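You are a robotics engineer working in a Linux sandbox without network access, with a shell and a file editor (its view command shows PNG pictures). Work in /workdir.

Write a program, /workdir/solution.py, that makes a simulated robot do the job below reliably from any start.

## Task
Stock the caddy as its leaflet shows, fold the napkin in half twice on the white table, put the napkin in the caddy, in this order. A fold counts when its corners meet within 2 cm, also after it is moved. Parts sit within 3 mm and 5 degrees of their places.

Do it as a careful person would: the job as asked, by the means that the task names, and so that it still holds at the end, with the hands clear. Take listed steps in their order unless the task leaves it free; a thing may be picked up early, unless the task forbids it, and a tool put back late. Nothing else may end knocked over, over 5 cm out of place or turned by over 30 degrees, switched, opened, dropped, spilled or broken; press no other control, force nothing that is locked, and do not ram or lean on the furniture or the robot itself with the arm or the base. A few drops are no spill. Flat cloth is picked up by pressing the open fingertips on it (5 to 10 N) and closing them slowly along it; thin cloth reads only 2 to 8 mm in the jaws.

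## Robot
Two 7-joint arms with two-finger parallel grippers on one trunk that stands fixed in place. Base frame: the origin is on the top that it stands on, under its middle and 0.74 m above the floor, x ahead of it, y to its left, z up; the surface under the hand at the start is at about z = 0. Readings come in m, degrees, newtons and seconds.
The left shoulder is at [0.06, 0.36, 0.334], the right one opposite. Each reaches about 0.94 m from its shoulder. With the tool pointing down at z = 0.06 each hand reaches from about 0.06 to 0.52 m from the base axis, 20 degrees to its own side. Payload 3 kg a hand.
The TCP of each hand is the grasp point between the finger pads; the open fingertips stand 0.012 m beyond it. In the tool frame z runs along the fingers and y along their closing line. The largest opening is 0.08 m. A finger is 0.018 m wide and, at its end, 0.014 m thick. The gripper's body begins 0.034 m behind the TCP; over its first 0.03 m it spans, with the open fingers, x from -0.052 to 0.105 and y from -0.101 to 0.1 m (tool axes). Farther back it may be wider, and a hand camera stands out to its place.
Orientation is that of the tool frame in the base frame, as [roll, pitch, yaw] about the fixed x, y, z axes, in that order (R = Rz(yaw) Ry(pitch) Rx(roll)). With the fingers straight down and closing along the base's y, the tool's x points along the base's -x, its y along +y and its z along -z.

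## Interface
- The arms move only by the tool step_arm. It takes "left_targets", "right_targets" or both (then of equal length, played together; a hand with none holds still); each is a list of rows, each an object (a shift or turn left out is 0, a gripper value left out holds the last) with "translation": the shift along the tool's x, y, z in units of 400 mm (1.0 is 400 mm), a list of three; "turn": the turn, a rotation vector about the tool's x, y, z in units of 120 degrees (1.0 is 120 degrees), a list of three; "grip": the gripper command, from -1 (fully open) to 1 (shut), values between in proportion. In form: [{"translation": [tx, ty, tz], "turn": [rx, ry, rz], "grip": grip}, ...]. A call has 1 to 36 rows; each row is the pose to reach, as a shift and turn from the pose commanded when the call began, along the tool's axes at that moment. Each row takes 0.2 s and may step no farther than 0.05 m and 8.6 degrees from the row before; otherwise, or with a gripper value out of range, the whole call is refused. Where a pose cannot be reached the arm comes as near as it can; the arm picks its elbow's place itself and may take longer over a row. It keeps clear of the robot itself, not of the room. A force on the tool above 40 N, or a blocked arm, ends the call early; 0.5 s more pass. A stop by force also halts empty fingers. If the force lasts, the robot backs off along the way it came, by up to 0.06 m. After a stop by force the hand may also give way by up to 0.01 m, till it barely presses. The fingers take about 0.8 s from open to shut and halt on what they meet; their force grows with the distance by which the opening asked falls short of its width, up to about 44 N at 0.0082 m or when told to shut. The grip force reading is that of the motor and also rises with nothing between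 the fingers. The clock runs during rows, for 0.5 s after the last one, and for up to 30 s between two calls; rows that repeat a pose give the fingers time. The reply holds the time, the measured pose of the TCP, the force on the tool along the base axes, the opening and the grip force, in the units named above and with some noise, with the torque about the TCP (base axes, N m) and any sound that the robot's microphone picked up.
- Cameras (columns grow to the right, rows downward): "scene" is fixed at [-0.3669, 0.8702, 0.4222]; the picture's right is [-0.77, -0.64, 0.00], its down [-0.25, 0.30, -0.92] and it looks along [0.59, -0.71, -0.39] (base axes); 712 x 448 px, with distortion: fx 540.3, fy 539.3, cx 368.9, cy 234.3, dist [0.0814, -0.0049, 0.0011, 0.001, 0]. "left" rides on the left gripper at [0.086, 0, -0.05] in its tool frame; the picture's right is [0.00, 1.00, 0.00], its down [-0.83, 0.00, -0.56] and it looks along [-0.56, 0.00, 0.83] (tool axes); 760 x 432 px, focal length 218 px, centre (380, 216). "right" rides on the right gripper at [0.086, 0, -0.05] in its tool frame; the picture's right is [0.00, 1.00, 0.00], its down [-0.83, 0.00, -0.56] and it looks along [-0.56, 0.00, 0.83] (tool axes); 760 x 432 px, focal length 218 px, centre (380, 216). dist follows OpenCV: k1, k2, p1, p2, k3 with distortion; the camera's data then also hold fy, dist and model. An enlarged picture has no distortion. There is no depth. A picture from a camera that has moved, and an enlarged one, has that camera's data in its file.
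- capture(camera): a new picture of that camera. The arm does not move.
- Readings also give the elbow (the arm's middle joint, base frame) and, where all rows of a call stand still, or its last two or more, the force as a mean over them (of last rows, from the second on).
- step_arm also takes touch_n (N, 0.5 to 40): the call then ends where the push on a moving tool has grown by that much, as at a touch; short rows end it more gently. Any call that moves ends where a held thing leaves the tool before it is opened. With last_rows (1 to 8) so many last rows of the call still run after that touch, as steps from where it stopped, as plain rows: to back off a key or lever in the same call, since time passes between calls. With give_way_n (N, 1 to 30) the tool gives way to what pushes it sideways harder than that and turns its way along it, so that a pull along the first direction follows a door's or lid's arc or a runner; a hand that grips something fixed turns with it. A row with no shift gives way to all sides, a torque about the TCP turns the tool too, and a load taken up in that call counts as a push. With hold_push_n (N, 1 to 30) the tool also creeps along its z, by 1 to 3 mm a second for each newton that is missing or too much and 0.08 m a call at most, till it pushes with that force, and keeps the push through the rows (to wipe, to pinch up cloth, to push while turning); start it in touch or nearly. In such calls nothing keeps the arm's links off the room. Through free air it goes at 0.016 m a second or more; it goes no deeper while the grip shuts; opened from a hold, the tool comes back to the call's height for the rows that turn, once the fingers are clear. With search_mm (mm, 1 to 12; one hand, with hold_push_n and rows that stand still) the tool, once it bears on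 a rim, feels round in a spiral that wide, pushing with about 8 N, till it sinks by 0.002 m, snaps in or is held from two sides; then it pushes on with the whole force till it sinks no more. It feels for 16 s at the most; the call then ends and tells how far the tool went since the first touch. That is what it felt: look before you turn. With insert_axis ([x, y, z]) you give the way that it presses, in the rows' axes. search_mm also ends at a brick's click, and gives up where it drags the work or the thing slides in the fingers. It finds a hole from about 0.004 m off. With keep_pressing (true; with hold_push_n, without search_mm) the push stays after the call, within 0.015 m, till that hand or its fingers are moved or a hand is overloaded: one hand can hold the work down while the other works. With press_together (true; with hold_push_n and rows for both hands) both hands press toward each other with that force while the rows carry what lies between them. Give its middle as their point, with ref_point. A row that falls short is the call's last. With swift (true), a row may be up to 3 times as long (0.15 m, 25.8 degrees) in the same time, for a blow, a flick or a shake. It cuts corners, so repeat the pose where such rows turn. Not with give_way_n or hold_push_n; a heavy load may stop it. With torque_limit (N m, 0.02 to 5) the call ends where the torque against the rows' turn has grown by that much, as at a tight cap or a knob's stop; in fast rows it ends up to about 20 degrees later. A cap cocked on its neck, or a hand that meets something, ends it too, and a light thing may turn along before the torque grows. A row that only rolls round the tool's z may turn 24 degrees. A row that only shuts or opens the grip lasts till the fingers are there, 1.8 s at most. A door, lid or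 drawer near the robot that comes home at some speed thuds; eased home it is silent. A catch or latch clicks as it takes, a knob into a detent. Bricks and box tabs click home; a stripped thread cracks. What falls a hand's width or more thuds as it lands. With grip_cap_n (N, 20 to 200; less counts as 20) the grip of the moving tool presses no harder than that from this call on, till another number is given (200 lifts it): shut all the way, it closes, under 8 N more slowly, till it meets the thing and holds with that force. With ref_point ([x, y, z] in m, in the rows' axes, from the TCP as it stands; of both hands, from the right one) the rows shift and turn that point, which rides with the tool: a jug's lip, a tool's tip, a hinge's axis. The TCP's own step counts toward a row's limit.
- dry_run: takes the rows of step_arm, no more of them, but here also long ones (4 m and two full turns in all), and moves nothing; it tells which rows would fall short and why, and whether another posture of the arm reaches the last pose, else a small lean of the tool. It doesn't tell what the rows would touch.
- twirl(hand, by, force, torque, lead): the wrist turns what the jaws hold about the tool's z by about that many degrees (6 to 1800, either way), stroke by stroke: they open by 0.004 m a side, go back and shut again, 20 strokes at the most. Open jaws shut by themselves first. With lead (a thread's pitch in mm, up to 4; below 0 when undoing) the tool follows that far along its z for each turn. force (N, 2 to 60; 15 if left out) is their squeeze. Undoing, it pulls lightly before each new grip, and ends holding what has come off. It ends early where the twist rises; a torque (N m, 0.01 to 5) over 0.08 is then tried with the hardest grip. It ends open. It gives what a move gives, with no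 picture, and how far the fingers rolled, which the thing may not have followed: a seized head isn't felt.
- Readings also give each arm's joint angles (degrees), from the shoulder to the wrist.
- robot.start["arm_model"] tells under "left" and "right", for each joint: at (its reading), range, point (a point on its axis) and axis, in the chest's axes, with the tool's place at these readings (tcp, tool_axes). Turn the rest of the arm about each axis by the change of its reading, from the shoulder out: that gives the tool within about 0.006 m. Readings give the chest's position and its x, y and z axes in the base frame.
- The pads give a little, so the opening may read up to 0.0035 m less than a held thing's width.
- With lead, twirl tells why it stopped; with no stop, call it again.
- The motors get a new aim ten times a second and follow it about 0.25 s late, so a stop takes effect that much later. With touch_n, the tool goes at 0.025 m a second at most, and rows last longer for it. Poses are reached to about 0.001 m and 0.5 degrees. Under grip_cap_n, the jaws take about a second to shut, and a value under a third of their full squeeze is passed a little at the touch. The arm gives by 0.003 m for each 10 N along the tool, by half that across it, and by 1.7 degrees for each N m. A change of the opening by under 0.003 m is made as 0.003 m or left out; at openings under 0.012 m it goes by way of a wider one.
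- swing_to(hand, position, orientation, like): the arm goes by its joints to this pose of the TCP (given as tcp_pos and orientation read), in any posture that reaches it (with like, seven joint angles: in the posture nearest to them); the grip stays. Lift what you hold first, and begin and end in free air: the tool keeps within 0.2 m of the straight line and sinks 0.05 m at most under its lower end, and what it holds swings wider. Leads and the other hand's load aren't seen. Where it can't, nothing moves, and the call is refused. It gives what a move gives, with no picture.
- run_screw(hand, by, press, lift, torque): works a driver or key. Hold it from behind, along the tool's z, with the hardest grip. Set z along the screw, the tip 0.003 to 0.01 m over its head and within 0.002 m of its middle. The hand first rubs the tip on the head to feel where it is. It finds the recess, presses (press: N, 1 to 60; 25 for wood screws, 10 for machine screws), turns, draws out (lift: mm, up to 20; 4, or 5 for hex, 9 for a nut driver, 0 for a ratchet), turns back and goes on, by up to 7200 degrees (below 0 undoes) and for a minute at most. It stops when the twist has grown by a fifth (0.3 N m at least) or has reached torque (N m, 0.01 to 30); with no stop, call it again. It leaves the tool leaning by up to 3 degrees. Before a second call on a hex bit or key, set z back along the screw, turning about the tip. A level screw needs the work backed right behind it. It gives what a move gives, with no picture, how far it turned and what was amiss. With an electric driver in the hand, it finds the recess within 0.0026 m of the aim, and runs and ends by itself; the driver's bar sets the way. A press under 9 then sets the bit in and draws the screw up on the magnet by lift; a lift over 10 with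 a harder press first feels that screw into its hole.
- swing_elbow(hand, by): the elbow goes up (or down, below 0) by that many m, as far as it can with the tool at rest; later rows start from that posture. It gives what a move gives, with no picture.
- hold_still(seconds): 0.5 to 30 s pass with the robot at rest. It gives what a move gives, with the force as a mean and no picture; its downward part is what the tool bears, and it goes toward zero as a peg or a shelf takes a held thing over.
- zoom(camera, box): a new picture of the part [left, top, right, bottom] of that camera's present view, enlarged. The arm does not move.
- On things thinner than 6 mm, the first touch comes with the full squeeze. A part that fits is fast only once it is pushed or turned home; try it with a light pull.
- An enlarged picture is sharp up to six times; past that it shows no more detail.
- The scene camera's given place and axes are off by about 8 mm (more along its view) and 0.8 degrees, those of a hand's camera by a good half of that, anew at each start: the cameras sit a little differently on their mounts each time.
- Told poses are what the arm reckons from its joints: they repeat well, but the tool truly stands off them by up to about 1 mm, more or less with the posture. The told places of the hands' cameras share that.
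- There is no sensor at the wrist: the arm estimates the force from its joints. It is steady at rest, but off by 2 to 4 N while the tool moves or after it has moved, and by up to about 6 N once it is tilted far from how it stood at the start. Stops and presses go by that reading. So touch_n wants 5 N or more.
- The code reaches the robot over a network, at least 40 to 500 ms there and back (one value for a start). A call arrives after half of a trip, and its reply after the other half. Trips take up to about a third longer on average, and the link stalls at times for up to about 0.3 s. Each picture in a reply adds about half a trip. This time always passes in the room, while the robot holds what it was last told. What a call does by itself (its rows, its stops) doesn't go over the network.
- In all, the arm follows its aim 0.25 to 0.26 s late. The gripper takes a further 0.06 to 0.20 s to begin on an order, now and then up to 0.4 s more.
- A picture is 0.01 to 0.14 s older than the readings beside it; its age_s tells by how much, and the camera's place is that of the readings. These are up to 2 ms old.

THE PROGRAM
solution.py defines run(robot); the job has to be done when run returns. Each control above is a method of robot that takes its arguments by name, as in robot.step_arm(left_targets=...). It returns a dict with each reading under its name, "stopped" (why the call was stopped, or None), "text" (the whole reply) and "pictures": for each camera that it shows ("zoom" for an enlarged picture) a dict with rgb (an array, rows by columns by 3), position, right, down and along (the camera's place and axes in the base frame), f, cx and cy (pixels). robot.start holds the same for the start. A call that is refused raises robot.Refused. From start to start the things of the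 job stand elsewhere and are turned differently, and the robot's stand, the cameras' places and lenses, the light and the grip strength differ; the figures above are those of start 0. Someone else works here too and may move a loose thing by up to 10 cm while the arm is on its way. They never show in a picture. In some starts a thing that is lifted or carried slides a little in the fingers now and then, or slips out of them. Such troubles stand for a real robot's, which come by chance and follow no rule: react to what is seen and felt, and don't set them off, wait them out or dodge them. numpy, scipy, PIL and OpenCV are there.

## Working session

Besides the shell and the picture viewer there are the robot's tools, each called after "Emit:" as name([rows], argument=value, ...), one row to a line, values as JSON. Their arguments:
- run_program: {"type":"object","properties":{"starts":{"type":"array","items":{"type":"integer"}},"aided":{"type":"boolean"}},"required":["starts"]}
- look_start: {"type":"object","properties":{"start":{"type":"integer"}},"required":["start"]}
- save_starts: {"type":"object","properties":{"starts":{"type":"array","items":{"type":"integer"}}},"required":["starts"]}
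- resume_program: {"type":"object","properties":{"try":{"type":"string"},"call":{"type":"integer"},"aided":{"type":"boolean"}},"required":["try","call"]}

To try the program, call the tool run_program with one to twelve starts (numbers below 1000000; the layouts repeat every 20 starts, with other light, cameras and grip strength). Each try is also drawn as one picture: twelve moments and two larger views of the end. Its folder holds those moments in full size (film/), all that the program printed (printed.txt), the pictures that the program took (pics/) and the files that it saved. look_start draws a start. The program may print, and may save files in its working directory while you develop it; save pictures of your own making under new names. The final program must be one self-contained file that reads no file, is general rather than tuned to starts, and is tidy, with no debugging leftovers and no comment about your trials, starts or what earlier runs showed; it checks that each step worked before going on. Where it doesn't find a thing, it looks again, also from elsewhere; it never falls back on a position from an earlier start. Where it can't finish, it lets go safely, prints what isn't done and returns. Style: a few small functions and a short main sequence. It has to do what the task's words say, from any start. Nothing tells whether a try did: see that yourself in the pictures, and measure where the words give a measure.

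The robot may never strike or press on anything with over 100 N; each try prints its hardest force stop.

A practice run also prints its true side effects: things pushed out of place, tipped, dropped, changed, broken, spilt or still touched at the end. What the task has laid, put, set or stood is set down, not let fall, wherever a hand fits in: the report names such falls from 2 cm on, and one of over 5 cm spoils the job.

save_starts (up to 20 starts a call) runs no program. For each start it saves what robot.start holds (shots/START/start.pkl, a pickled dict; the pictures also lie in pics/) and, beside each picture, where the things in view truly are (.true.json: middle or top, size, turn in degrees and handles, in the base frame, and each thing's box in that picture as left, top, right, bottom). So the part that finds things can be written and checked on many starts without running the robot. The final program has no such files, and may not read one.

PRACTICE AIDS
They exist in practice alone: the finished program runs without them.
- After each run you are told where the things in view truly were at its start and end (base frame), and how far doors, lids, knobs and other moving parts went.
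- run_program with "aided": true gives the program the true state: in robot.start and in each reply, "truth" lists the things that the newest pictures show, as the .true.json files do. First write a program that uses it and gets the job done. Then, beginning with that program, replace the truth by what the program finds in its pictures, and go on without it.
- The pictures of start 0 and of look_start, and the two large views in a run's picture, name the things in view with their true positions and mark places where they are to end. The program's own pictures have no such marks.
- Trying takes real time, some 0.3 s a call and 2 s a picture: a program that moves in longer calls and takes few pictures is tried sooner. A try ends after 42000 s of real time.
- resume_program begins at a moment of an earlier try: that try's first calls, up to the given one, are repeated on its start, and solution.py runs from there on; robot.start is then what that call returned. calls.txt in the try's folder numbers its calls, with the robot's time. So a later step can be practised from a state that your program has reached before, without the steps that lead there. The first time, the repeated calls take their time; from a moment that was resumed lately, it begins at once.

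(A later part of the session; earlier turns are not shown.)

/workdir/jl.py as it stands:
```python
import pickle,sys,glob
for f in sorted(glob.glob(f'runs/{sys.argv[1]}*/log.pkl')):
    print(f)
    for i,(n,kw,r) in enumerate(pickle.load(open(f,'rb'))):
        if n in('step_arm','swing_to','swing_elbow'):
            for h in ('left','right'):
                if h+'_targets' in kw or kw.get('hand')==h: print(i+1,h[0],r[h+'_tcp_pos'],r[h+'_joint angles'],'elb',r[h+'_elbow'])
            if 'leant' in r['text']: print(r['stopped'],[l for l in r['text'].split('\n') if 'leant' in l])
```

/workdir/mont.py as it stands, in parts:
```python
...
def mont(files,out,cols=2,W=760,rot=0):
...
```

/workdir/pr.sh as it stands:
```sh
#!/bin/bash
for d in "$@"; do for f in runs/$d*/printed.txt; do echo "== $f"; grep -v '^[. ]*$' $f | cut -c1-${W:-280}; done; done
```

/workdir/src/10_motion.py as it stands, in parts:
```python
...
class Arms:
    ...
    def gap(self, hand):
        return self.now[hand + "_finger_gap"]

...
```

Emit:
run_program(starts=[4,1,2], aided=true)

```text
start 4: the program crashed; ended at 113 s after 53 calls; force stops 0; side effects: pressed on wallx- with the arm or base; picture: runs/007_start4/film.png
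truly, at the start (base frame, m): white salt shaker middle [0.402, -0.447, 0.04], turned 90.0 degrees; black pepper shaker middle [0.402, -0.52, 0.04], turned 90.0 degrees; hot sauce bottle middle [0.402, -0.593, 0.064], turned -90.0 degrees; honey pot middle [0.328, -0.56, 0.031], turned 90.0 degrees; honey pot lid middle [0.328, -0.48, 0.021], turned 90.0 degrees; steel shaker cap middle [0.254, -0.447, 0.014], turned 90.0 degrees; steel shaker cap middle [0.254, -0.52, 0.014], turned 90.0 degrees; black sauce cap middle [0.254, -0.593, 0.015], turned 90.0 degrees; napkin middle [0.411, -0.239, 0.024], its own corners [[0.364, -0.354, 0.004], [0.411, -0.261, 0.001], [0.502, -0.132, 0.001], [0.342, -0.228, 0.006]], 22% lying open; white table top [0.365, -0.085, 0.0], turned -90.0 degrees; caddy top [0.328, -0.52, 0.006], turned -90.0 degrees; wooden table caddy middle [0.357, -0.52, 0.011], turned -90.0 degrees; leaflet middle [0.649, 0.197, 0.133], turned -92.0 degrees
truly, at the end (base frame, m): white salt shaker middle [0.402, -0.447, 0.04], turned 90.0 degrees; black pepper shaker middle [0.402, -0.52, 0.04], turned 90.0 degrees; hot sauce bottle middle [0.402, -0.593, 0.064], turned -90.0 degrees; honey pot middle [0.328, -0.56, 0.031], turned 90.0 degrees; honey pot lid middle [0.328, -0.48, 0.021], turned 90.0 degrees; steel shaker cap middle [0.254, -0.447, 0.014], turned 90.0 degrees; steel shaker cap middle [0.254, -0.52, 0.014], turned 90.0 degrees; black sauce cap middle [0.254, -0.593, 0.015], turned 90.0 degrees; napkin middle [0.414, -0.24, 0.017], its own corners [[0.362, -0.356, 0.004], [0.411, -0.261, 0.001], [0.502, -0.132, 0.001], [0.337, -0.244, 0.001]], 23% lying open; white table top [0.365, -0.085, 0.0], turned -90.0 degrees; caddy top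 [0.328, -0.52, 0.006], turned -90.0 degrees; wooden table caddy middle [0.357, -0.52, 0.011], turned -90.0 degrees; blue shorts middle [0.334, 0.352, 0.04], its own corners (two of the hem, then the upper outer ends) [[0.391, 0.168, 0.034], [0.407, 0.186, 0.042], [0.487, 0.3, 0.033], [0.487, 0.289, 0.042]], the middle of its top edge [0.495, 0.48, 0.048], 33% lying open; folded beige shorts middle [0.346, 0.325, 0.024], turned -89.0 degrees; folded grey shorts middle [0.338, 0.322, 0.008], turned -91.0 degrees; leaflet middle [0.649, 0.197, 0.133], turned -92.0 degrees
                                                                                                                                                                                                                                                                                                                                                                                                                                                                                                                                                                                                                                                                                                                                                                                                                                                                                                                                                                                                
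Traceback (most recent call last):
  File "solution.py", line 112, in run
    try: main(Arms(robot))
         ~~~~^^^^^^^^^^^^^
  File "solution.py", line 175, in main
    put(a,'honey pot',(.328,-.56),H[3],0.048,0.045,down(-115),down(-115),0.016,0,off)
    ~~~^^^^^^^^^^^^^^^^^^^^^^^^^^^^^^^^^^^^^^^^^^^^^^^^^^^^^^^^^^^^^^^^^^^^^^^^^^^^^^
  File "solution.py", line 154, in put
    r=a.move(h,at(dst,zg+seat-0.003),speed=0.02,touch_n=6)
  File "solution.py", line 84, in move
    return self.travel({hand: [(np.asarray(place, float), turn, gap)]}, speed, **options)
           ~~~~~~~~~~~^^^^^^^^^^^^^^^^^^^^^^^^^^^^^^^^^^^^^^^^^^^^^^^^^^^^^^^^^^^^^^^^^^^
  File "solution.py", line 81, in travel
    return self.play(self.tracks(routes, speed), **options)
           ~~~~~~~~~^^^^^^^^^^^^^^^^^^^^^^^^^^^^^^^^^^^^^^^
  File "solution.py", line 58, in play
    reply = self.call("step_arm", **targets, **options)
  File "solution.py", line 96, in _dbg
    r=_call(self,name,**kw)
  File "solution.py", line 27, in call
    reply = getattr(self.robot, name)(**arguments)
Refused: row 1 steps farther than a row can; nothing moved

start 1: the program ran to its end; ended at 126 s after 93 calls; force stops 0; side effects: none; picture: runs/007_start1/film.png
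truly, at the start (base frame, m): white salt shaker middle [0.402, -0.447, 0.04], turned 90.0 degrees; black pepper shaker middle [0.402, -0.52, 0.04], turned 90.0 degrees; hot sauce bottle middle [0.402, -0.593, 0.064], turned -90.0 degrees; honey pot middle [0.328, -0.56, 0.031], turned 90.0 degrees; honey pot lid middle [0.328, -0.48, 0.021], turned 90.0 degrees; steel shaker cap middle [0.254, -0.447, 0.014], turned 90.0 degrees; steel shaker cap middle [0.254, -0.52, 0.014], turned 90.0 degrees; black sauce cap middle [0.254, -0.593, 0.015], turned 90.0 degrees; napkin middle [0.411, -0.239, 0.024], its own corners [[0.364, -0.354, 0.004], [0.411, -0.261, 0.001], [0.502, -0.132, 0.001], [0.342, -0.228, 0.006]], 22% lying open; white table top [0.365, -0.085, 0.0], turned -90.0 degrees; caddy top [0.328, -0.52, 0.006], turned -90.0 degrees; wooden table caddy middle [0.357, -0.52, 0.011], turned -90.0 degrees; leaflet middle [0.632, 0.268, 0.133], turned -95.0 degrees
truly, at the end (base frame, m): white salt shaker middle [0.476, -0.434, 0.04], turned 90.0 degrees; black pepper shaker middle [0.477, -0.491, 0.04], turned 90.0 degrees; hot sauce bottle middle [0.477, -0.549, 0.064], turned -90.0 degrees; honey pot middle [0.477, -0.607, 0.031], turned 90.0 degrees; honey pot lid middle [0.477, -0.606, 0.065], turned 90.0 degrees; steel shaker cap middle [0.476, -0.434, 0.072], turned 150.0 degrees; steel shaker cap middle [0.477, -0.491, 0.072], turned 150.0 degrees; black sauce cap middle [0.477, -0.549, 0.115], turned 90.0 degrees; napkin middle [0.411, -0.239, 0.024], its own corners [[0.364, -0.354, 0.004], [0.411, -0.261, 0.001], [0.502, -0.132, 0.001], [0.342, -0.228, 0.006]], 22% lying open; white table top [0.365, -0.085, 0.0], turned -90.0 degrees; caddy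 top [0.328, -0.52, 0.006], turned -90.0 degrees; wooden table caddy middle [0.357, -0.52, 0.011], turned -90.0 degrees; leaflet middle [0.632, 0.268, 0.133], turned -95.0 degrees

start 2: the program ran to its end; ended at 249 s after 100 calls; force stops 1, the hardest at 60 N; side effects: none; picture: runs/007_start2/film.png
truly, at the start (base frame, m): white salt shaker middle [0.402, -0.447, 0.04], turned 90.0 degrees; black pepper shaker middle [0.402, -0.52, 0.04], turned 90.0 degrees; hot sauce bottle middle [0.402, -0.593, 0.064], turned -90.0 degrees; honey pot middle [0.328, -0.56, 0.031], turned 90.0 degrees; honey pot lid middle [0.328, -0.48, 0.021], turned 90.0 degrees; steel shaker cap middle [0.254, -0.447, 0.014], turned 90.0 degrees; steel shaker cap middle [0.254, -0.52, 0.014], turned 90.0 degrees; black sauce cap middle [0.254, -0.593, 0.015], turned 90.0 degrees; napkin middle [0.411, -0.239, 0.024], its own corners [[0.364, -0.354, 0.004], [0.411, -0.261, 0.001], [0.502, -0.132, 0.001], [0.342, -0.228, 0.006]], 22% lying open; white table top [0.365, -0.085, 0.0], turned -90.0 degrees; caddy top [0.328, -0.52, 0.006], turned -90.0 degrees; wooden table caddy middle [0.357, -0.52, 0.011], turned -90.0 degrees; leaflet middle [0.632, 0.228, 0.133], turned -94.0 degrees
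truly, at the end (base frame, m): white salt shaker middle [0.482, -0.423, 0.04], turned 94.0 degrees; black pepper shaker middle [0.484, -0.48, 0.04], turned 94.0 degrees; hot sauce bottle middle [0.425, -0.54, 0.026], turned 19.0 degrees; honey pot middle [0.495, -0.594, 0.037], turned 109.0 degrees; honey pot lid middle [0.413, -0.676, 0.015], turned 129.0 degrees; steel shaker cap middle [0.482, -0.423, 0.072], turned 159.0 degrees; steel shaker cap middle [0.484, -0.48, 0.072], turned 155.0 degrees; black sauce cap middle [0.491, -0.541, 0.018], turned 144.0 degrees; napkin middle [0.411, -0.239, 0.024], its own corners [[0.364, -0.354, 0.004], [0.411, -0.261, 0.001], [0.502, -0.132, 0.001], [0.342, -0.228, 0.006]], 22% lying open; white table top [0.365, -0.085, 0.0], turned -90.0 degrees; caddy top [0.335, -0.515, 0.006], turned -88.0 degrees; wooden table caddy middle [0.364, -0.514, 0.011], turned -88.0 degrees; leaflet middle [0.632, 0.228, 0.133], turned -94.0 degrees
```

```bash
cd /workdir; cat > sh.sh <<'E'
#!/bin/bash
W=600 ./pr.sh "$@" | sed -E "s/o\[[^]]*\] //g; s/stopped in row ([0-9]+) \((left|right) hand\): the force on the tool changed by as much.*/TOUCH/; s/, 'insert_axis': \[[^]]*\]//; s/stops so far: [0-9]+, the hardest at [0-9]+ N//" | cut -c1-${C:-260}
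E
chmod +x sh.sh; ./sh.sh 007 | grep -E "^(==|---|    |real)|\{|reach|stop"
```

```text
== runs/007_start1/printed.txt
--- white salt shaker
     white salt shaker [([0.476, -0.434, 0.068], 0, 90.0, [0.034, 0.102])]
#8 t=12.2 r [ 0.4768 -0.4335  0.0517] F[-0.5, 0.5, -1.4] g0.0351/23.5 {'touch_n': 6} TOUCH
     white salt shaker [([0.476, -0.434, 0.04], 0, 90.0, [0.006, 0.074])]
--- black pepper shaker
     black pepper shaker [([0.475, -0.491, 0.067], 0, 90.0, [0.033, 0.101])]
#19 t=25.6 r [ 0.4775 -0.4908  0.052 ] F[-0.4, 1.7, 1.4] g0.0351/23.6 {'touch_n': 6} TOUCH
     black pepper shaker [([0.477, -0.491, 0.04], 0, 90.0, [0.006, 0.074])]
--- hot sauce bottle
     hot sauce bottle [([0.477, -0.548, 0.091], 0, -90.0, [0.033, 0.148])]
#30 t=37.2 r [ 0.4767 -0.5491  0.1123] F[0.1, 1.1, 0.1] g0.0171/24.3 {'touch_n': 6} TOUCH
     hot sauce bottle [([0.476, -0.549, 0.064], 0, -90.0, [0.006, 0.121])]
--- honey pot
     honey pot [([0.476, -0.606, 0.059], 0, 90.0, [0.034, 0.084])]
#41 t=49.4 r [ 0.4768 -0.6065  0.0479] F[0.2, 1.4, 0.5] g0.0447/24.2 {'touch_n': 6} TOUCH
     honey pot [([0.476, -0.607, 0.031], 0, 90.0, [0.006, 0.056])]
--- honey pot lid
     honey pot lid [([0.476, -0.606, 0.082], 0, 90.0, [0.068, 0.097])]
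#52 t=64.0 r [ 0.4764 -0.6064  0.0781] F[0.8, 1.0, 0.4] g0.0159/23.8 {'touch_n': 6} TOUCH
     honey pot lid [([0.477, -0.606, 0.065], 0, 90.0, [0.05, 0.079])]
--- steel shaker cap
     steel shaker cap [([0.476, -0.434, 0.095], 0, 150.0, [0.088, 0.103]), ([0.254, -0.52, 0.014], 0, 90.0, [0.006, 0.021])]
#63 t=79.7 r [ 0.4765 -0.4338  0.0811] F[-1.1, 1.3, 0.3] g0.0333/23.8 {'touch_n': 6} TOUCH
#64 t=82.0 r [ 0.4769 -0.4331  0.0755] F[-5.1, 5.3, 26.8] g0.0336/24.0 {'hold_push_n': 28} heard: snap
     steel shaker cap [([0.476, -0.434, 0.072], 0, 150.0, [0.064, 0.079]), ([0.254, -0.52, 0.014], 0, 90.0, [0.006, 0.021])]
--- steel shaker cap
     steel shaker cap [([0.476, -0.434, 0.072], 0, 150.0, [0.064, 0.079]), ([0.476, -0.491, 0.095], 0, 150.0, [0.087, 0.102])]
#75 t=97.8 r [ 0.4773 -0.4912  0.0806] F[-0.9, 1.3, -1.2] g0.0333/23.5 {'touch_n': 6} TOUCH
#76 t=100.0 r [ 0.4774 -0.4909  0.0756] F[-5.7, 5.0, 26.0] g0.0336/24.6 {'hold_push_n': 28} heard: snap
     steel shaker cap [([0.476, -0.434, 0.072], 0, 150.0, [0.064, 0.079]), ([0.477, -0.491, 0.072], 0, 150.0, [0.064, 0.079])]
--- black sauce cap
     black sauce cap [([0.477, -0.548, 0.143], 0, 90.0, [0.134, 0.152])]
#87 t=117.3 r [ 0.4765 -0.549   0.1228] F[-0.2, 1.3, 2.3] g0.0234/24.4 {'touch_n': 6} TOUCH
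#88 t=119.6 r [ 0.4769 -0.5493  0.1217] F[-4.1, 4.6, 28.0] g0.0234/24.5 {'hold_push_n': 28} heard: snap
     black sauce cap [([0.477, -0.549, 0.115], 0, 90.0, [0.106, 0.124])]
real 483.0821900367737 11:05:11
== runs/007_start2/printed.txt
--- white salt shaker
     white salt shaker [([0.475, -0.431, 0.067], 1, 90.0, [0.033, 0.101])]
#8 t=13.2 r [ 0.4756 -0.431   0.0655] F[0.9, -0.1, 0.2] g0.0349/25.3 {'touch_n': 6} TOUCH
#9 t=31.7 r [ 0.4696 -0.4289  0.0522] F[-3.6, -5.1, 8.4] g0.0349/24.8 {'hold_push_n': 8, 'search_mm': 5} the right tool went since the first touch: [-0.0057, 0.0017, -0.0004]
     white salt shaker [([0.47, -0.429, 0.04], 0, 90.0, [0.006, 0.074])]
--- black pepper shaker
     black pepper shaker [([0.475, -0.485, 0.068], 1, 90.0, [0.033, 0.102])]
#20 t=46.7 r [ 0.4736 -0.4888  0.0673] F[-0.7, -0.8, 1.3] g0.0349/25.5 {'touch_n': 6} TOUCH
#21 t=50.9 r [ 0.4714 -0.4906  0.0523] F[0.8, 1.1, 1.7] g0.0349/24.6 {'hold_push_n': 8, 'search_mm': 5} the right tool went since the first touch: [-0.0027, -0.0019, -0.0154] | stopped in row 3 (right hand): it sank and bears again, or is held from two sides; 
     black pepper shaker [([0.471, -0.487, 0.04], 0, 91.0, [0.006, 0.074])]
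--- hot sauce bottle
     hot sauce bottle [([0.475, -0.544, 0.093], 1, -90.0, [0.035, 0.151])]
#32 t=66.6 r [ 0.4758 -0.5458  0.1267] F[-0.4, 3.3, 1.2] g0.0169/25.5 {'touch_n': 6} TOUCH
#33 t=84.1 r [ 0.4805 -0.5488  0.1268] F[-2.0, 4.5, 8.5] g0.0169/25.3 {'hold_push_n': 8, 'search_mm': 5} the right tool went since the first touch: [0.0046, -0.0031, 0.0]
     hot sauce bottle [([0.368, -0.537, 0.026], 90, 157.0, [0.004, 0.048])]
--- honey pot
     honey pot [([0.475, -0.604, 0.058], 2, 90.0, [0.032, 0.084])]
#44 t=99.4 r [ 0.4756 -0.6029  0.064 ] F[-1.5, 0.3, 2.2] g0.0446/25.0 {'touch_n': 6} TOUCH
#45 t=116.8 r [ 0.4749 -0.5978  0.0637] F[-2.1, -1.0, 6.9] g0.0446/25.3 {'hold_push_n': 8, 'search_mm': 5} the right tool went since the first touch: [-0.001, 0.0059, -0.0002]
     honey pot [([0.494, -0.596, 0.038], 43, 96.0, [0.005, 0.072])]
--- honey pot lid
     honey pot lid [([0.478, -0.596, 0.083], 0, 92.0, [0.069, 0.098])]
#56 t=134.5 r [ 0.4746 -0.6042  0.0903] F[1.0, 0.0, -1.1] g0.0158/24.8 {'touch_n': 6} TOUCH
#57 t=152.0 r [ 0.4777 -0.6084  0.0868] F[-1.7, -0.1, 6.6] g0.0158/24.8 {'hold_push_n': 8, 'search_mm': 5} the right tool went since the first touch: [0.0027, -0.0043, -0.0029]
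     honey pot lid [([0.413, -0.676, 0.015], 124, 130.0, [-0.019, 0.049])]
--- steel shaker cap
     steel shaker cap [([0.478, -0.428, 0.093], 0, 152.0, [0.086, 0.101]), ([0.261, -0.517, 0.014], 0, 92.0, [0.006, 0.021])]
#68 t=170.8 r [ 0.4747 -0.4304  0.0894] F[0.3, 0.2, -0.1] g0.0331/25.2 {'touch_n': 6} TOUCH
#69 t=188.2 r [ 0.4802 -0.4297  0.0793] F[-3.1, 3.1, 9.7] g0.0331/24.4 {'hold_push_n': 8, 'search_mm': 5} the right tool went since the first touch: [0.005, 0.0012, -0.0082]
#70 t=190.8 r [ 0.4802 -0.4285  0.0769] F[-7.3, 6.7, 27.7] g0.0331/24.6 {'hold_push_n': 28} heard: snap
     steel shaker cap [([0.482, -0.423, 0.072], 0, 159.0, [0.064, 0.079]), ([0.261, -0.517, 0.014], 0, 92.0, [0.006, 0.021])]
--- steel shaker cap
     steel shaker cap [([0.482, -0.423, 0.072], 0, 159.0, [0.064, 0.079]), ([0.479, -0.482, 0.094], 0, 152.0, [0.086, 0.102])]
#81 t=208.4 r [ 0.4745 -0.4885  0.0894] F[-1.0, 1.6, 0.5] g0.0331/24.9 {'touch_n': 6} TOUCH
#82 t=216.5 r [ 0.4781 -0.4871  0.0803] F[-1.0, 2.1, 4.7] g0.0331/25.4 {'hold_push_n': 8, 'search_mm': 5} the right tool went since the first touch: [0.0031, 0.0016, -0.0089] | stopped in row 3 (right hand): it sank and bears again, or is held from two sides; 
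#83 t=219.0 r [ 0.4794 -0.4871  0.0767] F[-4.7, 1.5, 27.8] g0.0331/25.5 {'hold_push_n': 28} heard: snap
     steel shaker cap [([0.482, -0.423, 0.072], 0, 159.0, [0.064, 0.079]), ([0.484, -0.48, 0.072], 0, 155.0, [0.064, 0.079])]
--- black sauce cap
#89 t=231.2 r [ 0.2555 -0.5936  0.0341] F[1.0, 1.5, -0.1] g0.04/0.0   | stopped in row 3 (right hand): the force on the tool passed its limit at 60 N (the readings are from after the stop); the commanded
     black sauce cap [([0.475, -0.543, 0.129], 1, 93.0, [0.119, 0.138])]
#94 t=239.3 r [ 0.475  -0.5463  0.1188] F[-0.1, 2.7, 1.6] g0.0223/25.1 {'touch_n': 6} 
#95 t=241.7 r [ 0.4752 -0.5454  0.0801] F[-0.4, 1.1, 2.3] g0.0223/25.0 {'hold_push_n': 28} 
     black sauce cap [([0.491, -0.541, 0.018], 90, 144.0, [0.005, 0.031])]
real 1096.1216020584106 11:15:24
== runs/007_start4/printed.txt
--- white salt shaker
#9 t=17.5 r [ 0.3981 -0.2451  0.1596] F[1.0, -3.1, 0.0] g0.051/0.1  right hand out of reach, approached as far as the arm can: row 6 (row 6: joint 2, 7 at its end (1 is at the shoulder); short by 0.017 m and 0.0 degrees) | the right forea
#11 t=19.7 r [ 0.3987 -0.2515  0.1491] F[0.6, -2.9, 0.2] g0.051/0.0  the right forearm leant on something, up to 268 N | hardest press of base, trunk or arm so far: 442 N | stops so far: 2 | stopped in row 3 (right hand): the arm was block
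#12 t=20.9 r [ 0.3987 -0.2515  0.1491] F[0.5, -2.8, 0.2] g0.0/26.9  hardest press of base, trunk or arm so far: 442 N | stops so far: 2
#13 t=22.7 r [ 0.3978 -0.2601  0.1446] F[1.0, -16.8, 3.7] g0.0/27.4  right hand out of reach, approached as far as the arm can: row 2 (row 2: joint 7 at its end (1 is at the shoulder); short by 0.007 m and 0.0 degrees) | the right forearm 
     white salt shaker [([0.402, -0.447, 0.04], 0, 90.0, [0.006, 0.074])]
#15 t=25.4 r [ 0.399  -0.2509  0.1426] F[1.2, -1.9, 1.7] g0.0/26.7  the right forearm leant on something, up to 110 N | hardest press of base, trunk or arm so far: 739 N | stops so far: 4 | stopped in row 2 (right hand): the arm was block
#16 t=28.4 r [ 0.4065 -0.2571  0.1326] F[1.1, -2.3, 0.9] g0.0/26.6 {'touch_n': 6} the right forearm leant on something, up to 116 N | hardest press of base, trunk or arm so far: 739 N | stops so far: 5 | stopped in row 7 (right hand): the arm was block
#17 t=41.0 r [ 0.4075 -0.2597  0.0527] F[-0.1, -1.8, 2.4] g0.0/26.5 {'hold_push_n': 8, 'search_mm': 5} hardest press of base, trunk or arm so far: 739 N | stops so far: 5
#18 t=42.3 r [ 0.4075 -0.2597  0.0527] F[-0.2, -1.8, 2.4] g0.0466/0.1  hardest press of base, trunk or arm so far: 739 N | stops so far: 5
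#19 t=43.3 r [ 0.4069 -0.2594  0.103 ] F[1.1, -1.2, 1.6] g0.0466/0.0  hardest press of base, trunk or arm so far: 739 N | stops so far: 5
     white salt shaker [([0.402, -0.447, 0.04], 0, 90.0, [0.006, 0.074])]
--- black pepper shaker
#21 t=45.7 r [ 0.407  -0.2469  0.153 ] F[2.1, -1.8, 1.6] g0.0506/0.0  the right forearm leant on something, up to 253 N | hardest press of base, trunk or arm so far: 739 N | stops so far: 6 | stopped in row 3 (right hand): the arm was block
#23 t=47.9 r [ 0.4071 -0.2494  0.1474] F[1.8, -2.7, 1.1] g0.0506/0.1  the right forearm leant on something, up to 234 N | hardest press of base, trunk or arm so far: 739 N | stops so far: 7 | stopped in row 3 (right hand): the arm was block
#24 t=49.2 r [ 0.4071 -0.2494  0.1473] F[1.7, -2.7, 1.1] g0.0/30.1  hardest press of base, trunk or arm so far: 739 N | stops so far: 7
#25 t=51.2 r [ 0.4065 -0.2513  0.144 ] F[0.5, -2.4, 2.1] g0.0/30.5  right hand out of reach, approached as far as the arm can: row 2 (row 2: joint 7 at its end (1 is at the shoulder); short by 0.026 m and 0.0 degrees) | the right forearm 
     black pepper shaker [([0.402, -0.52, 0.04], 0, 90.0, [0.006, 0.074])]
#27 t=53.6 r [ 0.41   -0.2533  0.1395] F[1.5, -2.3, 1.5] g0.0/30.5  the right forearm leant on something, up to 70 N | hardest press of base, trunk or arm so far: 739 N | stops so far: 9 | stopped in row 4 (right hand): the arm was blocke
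#28 t=56.5 r [ 0.4133 -0.2576  0.1325] F[2.1, -2.6, 0.9] g0.0/30.0 {'touch_n': 6} the right forearm leant on something, up to 96 N | hardest press of base, trunk or arm so far: 739 N | stops so far: 10 | stopped in row 6 (right hand): the arm was block
#29 t=69.0 r [ 0.4151 -0.2616  0.0525] F[0.7, -1.5, 3.0] g0.0/30.1 {'hold_push_n': 8, 'search_mm': 5} hardest press of base, trunk or arm so far: 739 N | stops so far: 10
#30 t=74.6 r [ 0.4151 -0.2616  0.0525] F[0.7, -1.5, 3.0] g0.0475/0.1  hardest press of base, trunk or arm so far: 739 N | stops so far: 10
#31 t=75.6 r [ 0.4145 -0.2615  0.1028] F[0.9, -1.8, 1.2] g0.0475/0.1  hardest press of base, trunk or arm so far: 739 N | stops so far: 10
     black pepper shaker [([0.402, -0.52, 0.04], 0, 90.0, [0.006, 0.074])]
--- hot sauce bottle
#33 t=78.0 r [ 0.4143 -0.2486  0.1504] F[0.0, -3.3, 1.2] g0.0384/0.1  the right forearm leant on something, up to 209 N | hardest press of base, trunk or arm so far: 739 N | stops so far: 11 | stopped in row 3 (right hand): the arm was bloc
#35 t=79.9 r [ 0.414  -0.2715  0.1502] F[0.8, -0.7, 1.0] g0.0384/0.0  right hand out of reach, approached as far as the arm can: row 3 (row 3: joint 2, 7 at its end (1 is at the shoulder); short by 0.006 m and 0.0 degrees) | the right forea
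#36 t=81.1 r [ 0.4133 -0.2707  0.1507] F[0.7, -0.9, 1.2] g0.0/26.6  the right forearm leant on something, up to 1361 N | hardest press of base, trunk or arm so far: 1360 N | stops so far: 12
#37 t=82.6 r [ 0.4178 -0.3397  0.1473] F[-1.2, -12.6, 7.6] g0.0/27.2  right hand out of reach, approached as far as the arm can: row 1 (row 1: joint 7 at its end (1 is at the shoulder); short by 0.008 m and 1.0 degrees) | the right forearm 
     hot sauce bottle [([0.402, -0.593, 0.064], 0, -90.0, [0.006, 0.121])]
#39 t=84.8 r [ 0.4178 -0.3365  0.1451] F[0.8, -0.9, 1.5] g0.0/27.1  right hand out of reach, approached as far as the arm can: row 2 (row 2: joint 7 at its end (1 is at the shoulder); short by 0.009 m and 0.0 degrees) | the right forearm 
#40 t=87.0 r [ 0.419  -0.3287  0.1451] F[1.1, -3.2, 2.4] g0.0/26.8 {'touch_n': 6} the right forearm leant on something, up to 182 N | hardest press of base, trunk or arm so far: 1385 N | stops so far: 15 | stopped in row 3 (right hand): the arm was blo
#41 t=99.5 r [ 0.4263 -0.3637  0.0741] F[1.0, -1.2, 1.8] g0.0/26.6 {'hold_push_n': 8, 'search_mm': 5} the right forearm leant on something, up to 32 N | hardest press of base, trunk or arm so far: 1385 N | stops so far: 15
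#42 t=101.5 r [ 0.4266 -0.3637  0.0741] F[2.5, -1.1, 1.7] g0.034/0.0  the right forearm leant on something, up to 41 N | hardest press of base, trunk or arm so far: 1385 N | stops so far: 16 | stopped in row 1 (right hand): the arm was bloc
#43 t=103.6 r [ 0.4291 -0.3673  0.121 ] F[1.7, -0.1, 2.9] g0.034/0.1  the right forearm leant on something, up to 1232 N | hardest press of base, trunk or arm so far: 1385 N | stops so far: 17 | stopped in row 2 (right hand): the arm was bl
     hot sauce bottle [([0.402, -0.593, 0.064], 0, -90.0, [0.006, 0.121])]
--- honey pot
#45 t=105.5 r [ 0.4285 -0.3664  0.1245] F[0.5, -1.9, 2.7] g0.034/0.2  right hand out of reach, approached as far as the arm can: row 1 (row 1: joint 7 at its end (1 is at the shoulder); short by 0.03 m and 1.0 degrees) | the right forearm l
#47 t=107.6 r [ 0.4285 -0.3667  0.1247] F[0.9, 0.5, 2.3] g0.034/0.0  the right forearm leant on something, up to 132 N | hardest press of base, trunk or arm so far: 1385 N | stops so far: 19 | stopped in row 1 (right hand): the arm was blo
#48 t=108.7 r [ 0.4284 -0.3666  0.1247] F[0.9, 0.4, 2.2] g0.0/30.6  hardest press of base, trunk or arm so far: 1385 N | stops so far: 19
#49 t=109.5 r [ 0.4237 -0.3771  0.1216] F[1.7, -1.5, 0.9] g0.0/30.3  right hand out of reach, approached as far as the arm can: row 1 (row 1: joint 7 at its end (1 is at the shoulder); short by 0.025 m and 1.0 degrees) | hardest press of b
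     honey pot [([0.328, -0.56, 0.031], 0, 90.0, [0.006, 0.056])]
#51 t=110.5 r [ 0.427  -0.3863  0.1195] F[0.9, -0.6, 2.5] g0.0/30.1  right hand out of reach, approached as far as the arm can: row 2 (row 2: joint 7 at its end (1 is at the shoulder); short by 0.009 m and 1.0 degrees) | hardest press of b
#52 t=112.5 r [ 0.432  -0.4075  0.1101] F[0.5, 0.8, 2.0] g0.0/30.3 {'touch_n': 6} right hand out of reach, approached as far as the arm can: row 7 (row 7: joint 7 at its end (1 is at the shoulder); short by 0.005 m and 1.0 degrees) | hardest press of b
real 430.9149672985077 11:04:18
    try: main(Arms(robot))
         ~~~~^^^^^^^^^^^^^
    put(a,'honey pot',(.328,-.56),H[3],0.048,0.045,down(-115),down(-115),0.016,0,off)
    ~~~^^^^^^^^^^^^^^^^^^^^^^^^^^^^^^^^^^^^^^^^^^^^^^^^^^^^^^^^^^^^^^^^^^^^^^^^^^^^^^
    r=a.move(h,at(dst,zg+seat-0.003),speed=0.02,touch_n=6)
    return self.travel({hand: [(np.asarray(place, float), turn, gap)]}, speed, **options)
           ~~~~~~~~~~~^^^^^^^^^^^^^^^^^^^^^^^^^^^^^^^^^^^^^^^^^^^^^^^^^^^^^^^^^^^^^^^^^^^
    return self.play(self.tracks(routes, speed), **options)
           ~~~~~~~~~^^^^^^^^^^^^^^^^^^^^^^^^^^^^^^^^^^^^^^^
    reply = self.call("step_arm", **targets, **options)
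    r=_call(self,name,**kw)
    reply = getattr(self.robot, name)(**arguments)
           ~~~~~~~~~~~~^^
```

```bash
cd /workdir
python3 jl.py 007_start1 | awk 'NR%8==3'; python3 - <<'E'
import glob,mont
g=sorted(glob.glob('runs/007_start1/pics/*.png'))[3:]
h=sorted(glob.glob('runs/007_start4/pics/*.png'))[3:6]
mont.mont(h+g[:24],'view/m.jpg',6,300)
mont.mont(h[:2],'view/m1.jpg',2,760)
E
```

```text
3 r [0.4015, -0.4473, 0.0515] [-25.9, 10.5, 8.2, 162.8, -12.9, 6.7, 84.9] elb [0.1891, -0.4101, 0.6301]
14 r [0.4022, -0.5208, 0.052] [-33.4, 12.4, 6.2, 158.4, -8.1, 9.4, 70.5] elb [0.1889, -0.434, 0.6251]
25 r [0.4023, -0.5925, 0.1125] [-38.1, 3.9, 3.8, 153.8, -0.8, 22.4, 56.4] elb [0.1451, -0.42, 0.644]
36 r [0.3284, -0.5595, 0.0478] [-37.9, 9.8, 0.6, 165.9, -2.4, 4.1, 80.1] elb [0.1671, -0.4422, 0.6311]
47 r [0.328, -0.4798, 0.0337] [-30.7, 11.7, -3.6, 169.5, -36.8, -1.2, 117.7] elb [0.1818, -0.4377, 0.6271]
58 r [0.2544, -0.4467, 0.0215] [-100.6, -49.5, 114.9, 167.3, 79.7, 49.6, -67.7] elb [0.1818, -0.1149, 0.5131]
68 r [0.2537, -0.5208, 0.0675] [-109.5, -45.2, 101.1, 166.9, 62.5, 46.7, -73.0] elb [0.2149, -0.1649, 0.5451]
78 r [0.4766, -0.4914, 0.1165] [-109.4, -44.0, 104.7, 143.5, 41.8, 40.8, -99.3] elb [0.2131, -0.1651, 0.547]
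89 r [0.4769, -0.5492, 0.1213] [-118.8, -58.3, 98.1, 139.4, 73.5, 61.3, 18.1] elb [0.264, -0.1581, 0.4899]
```

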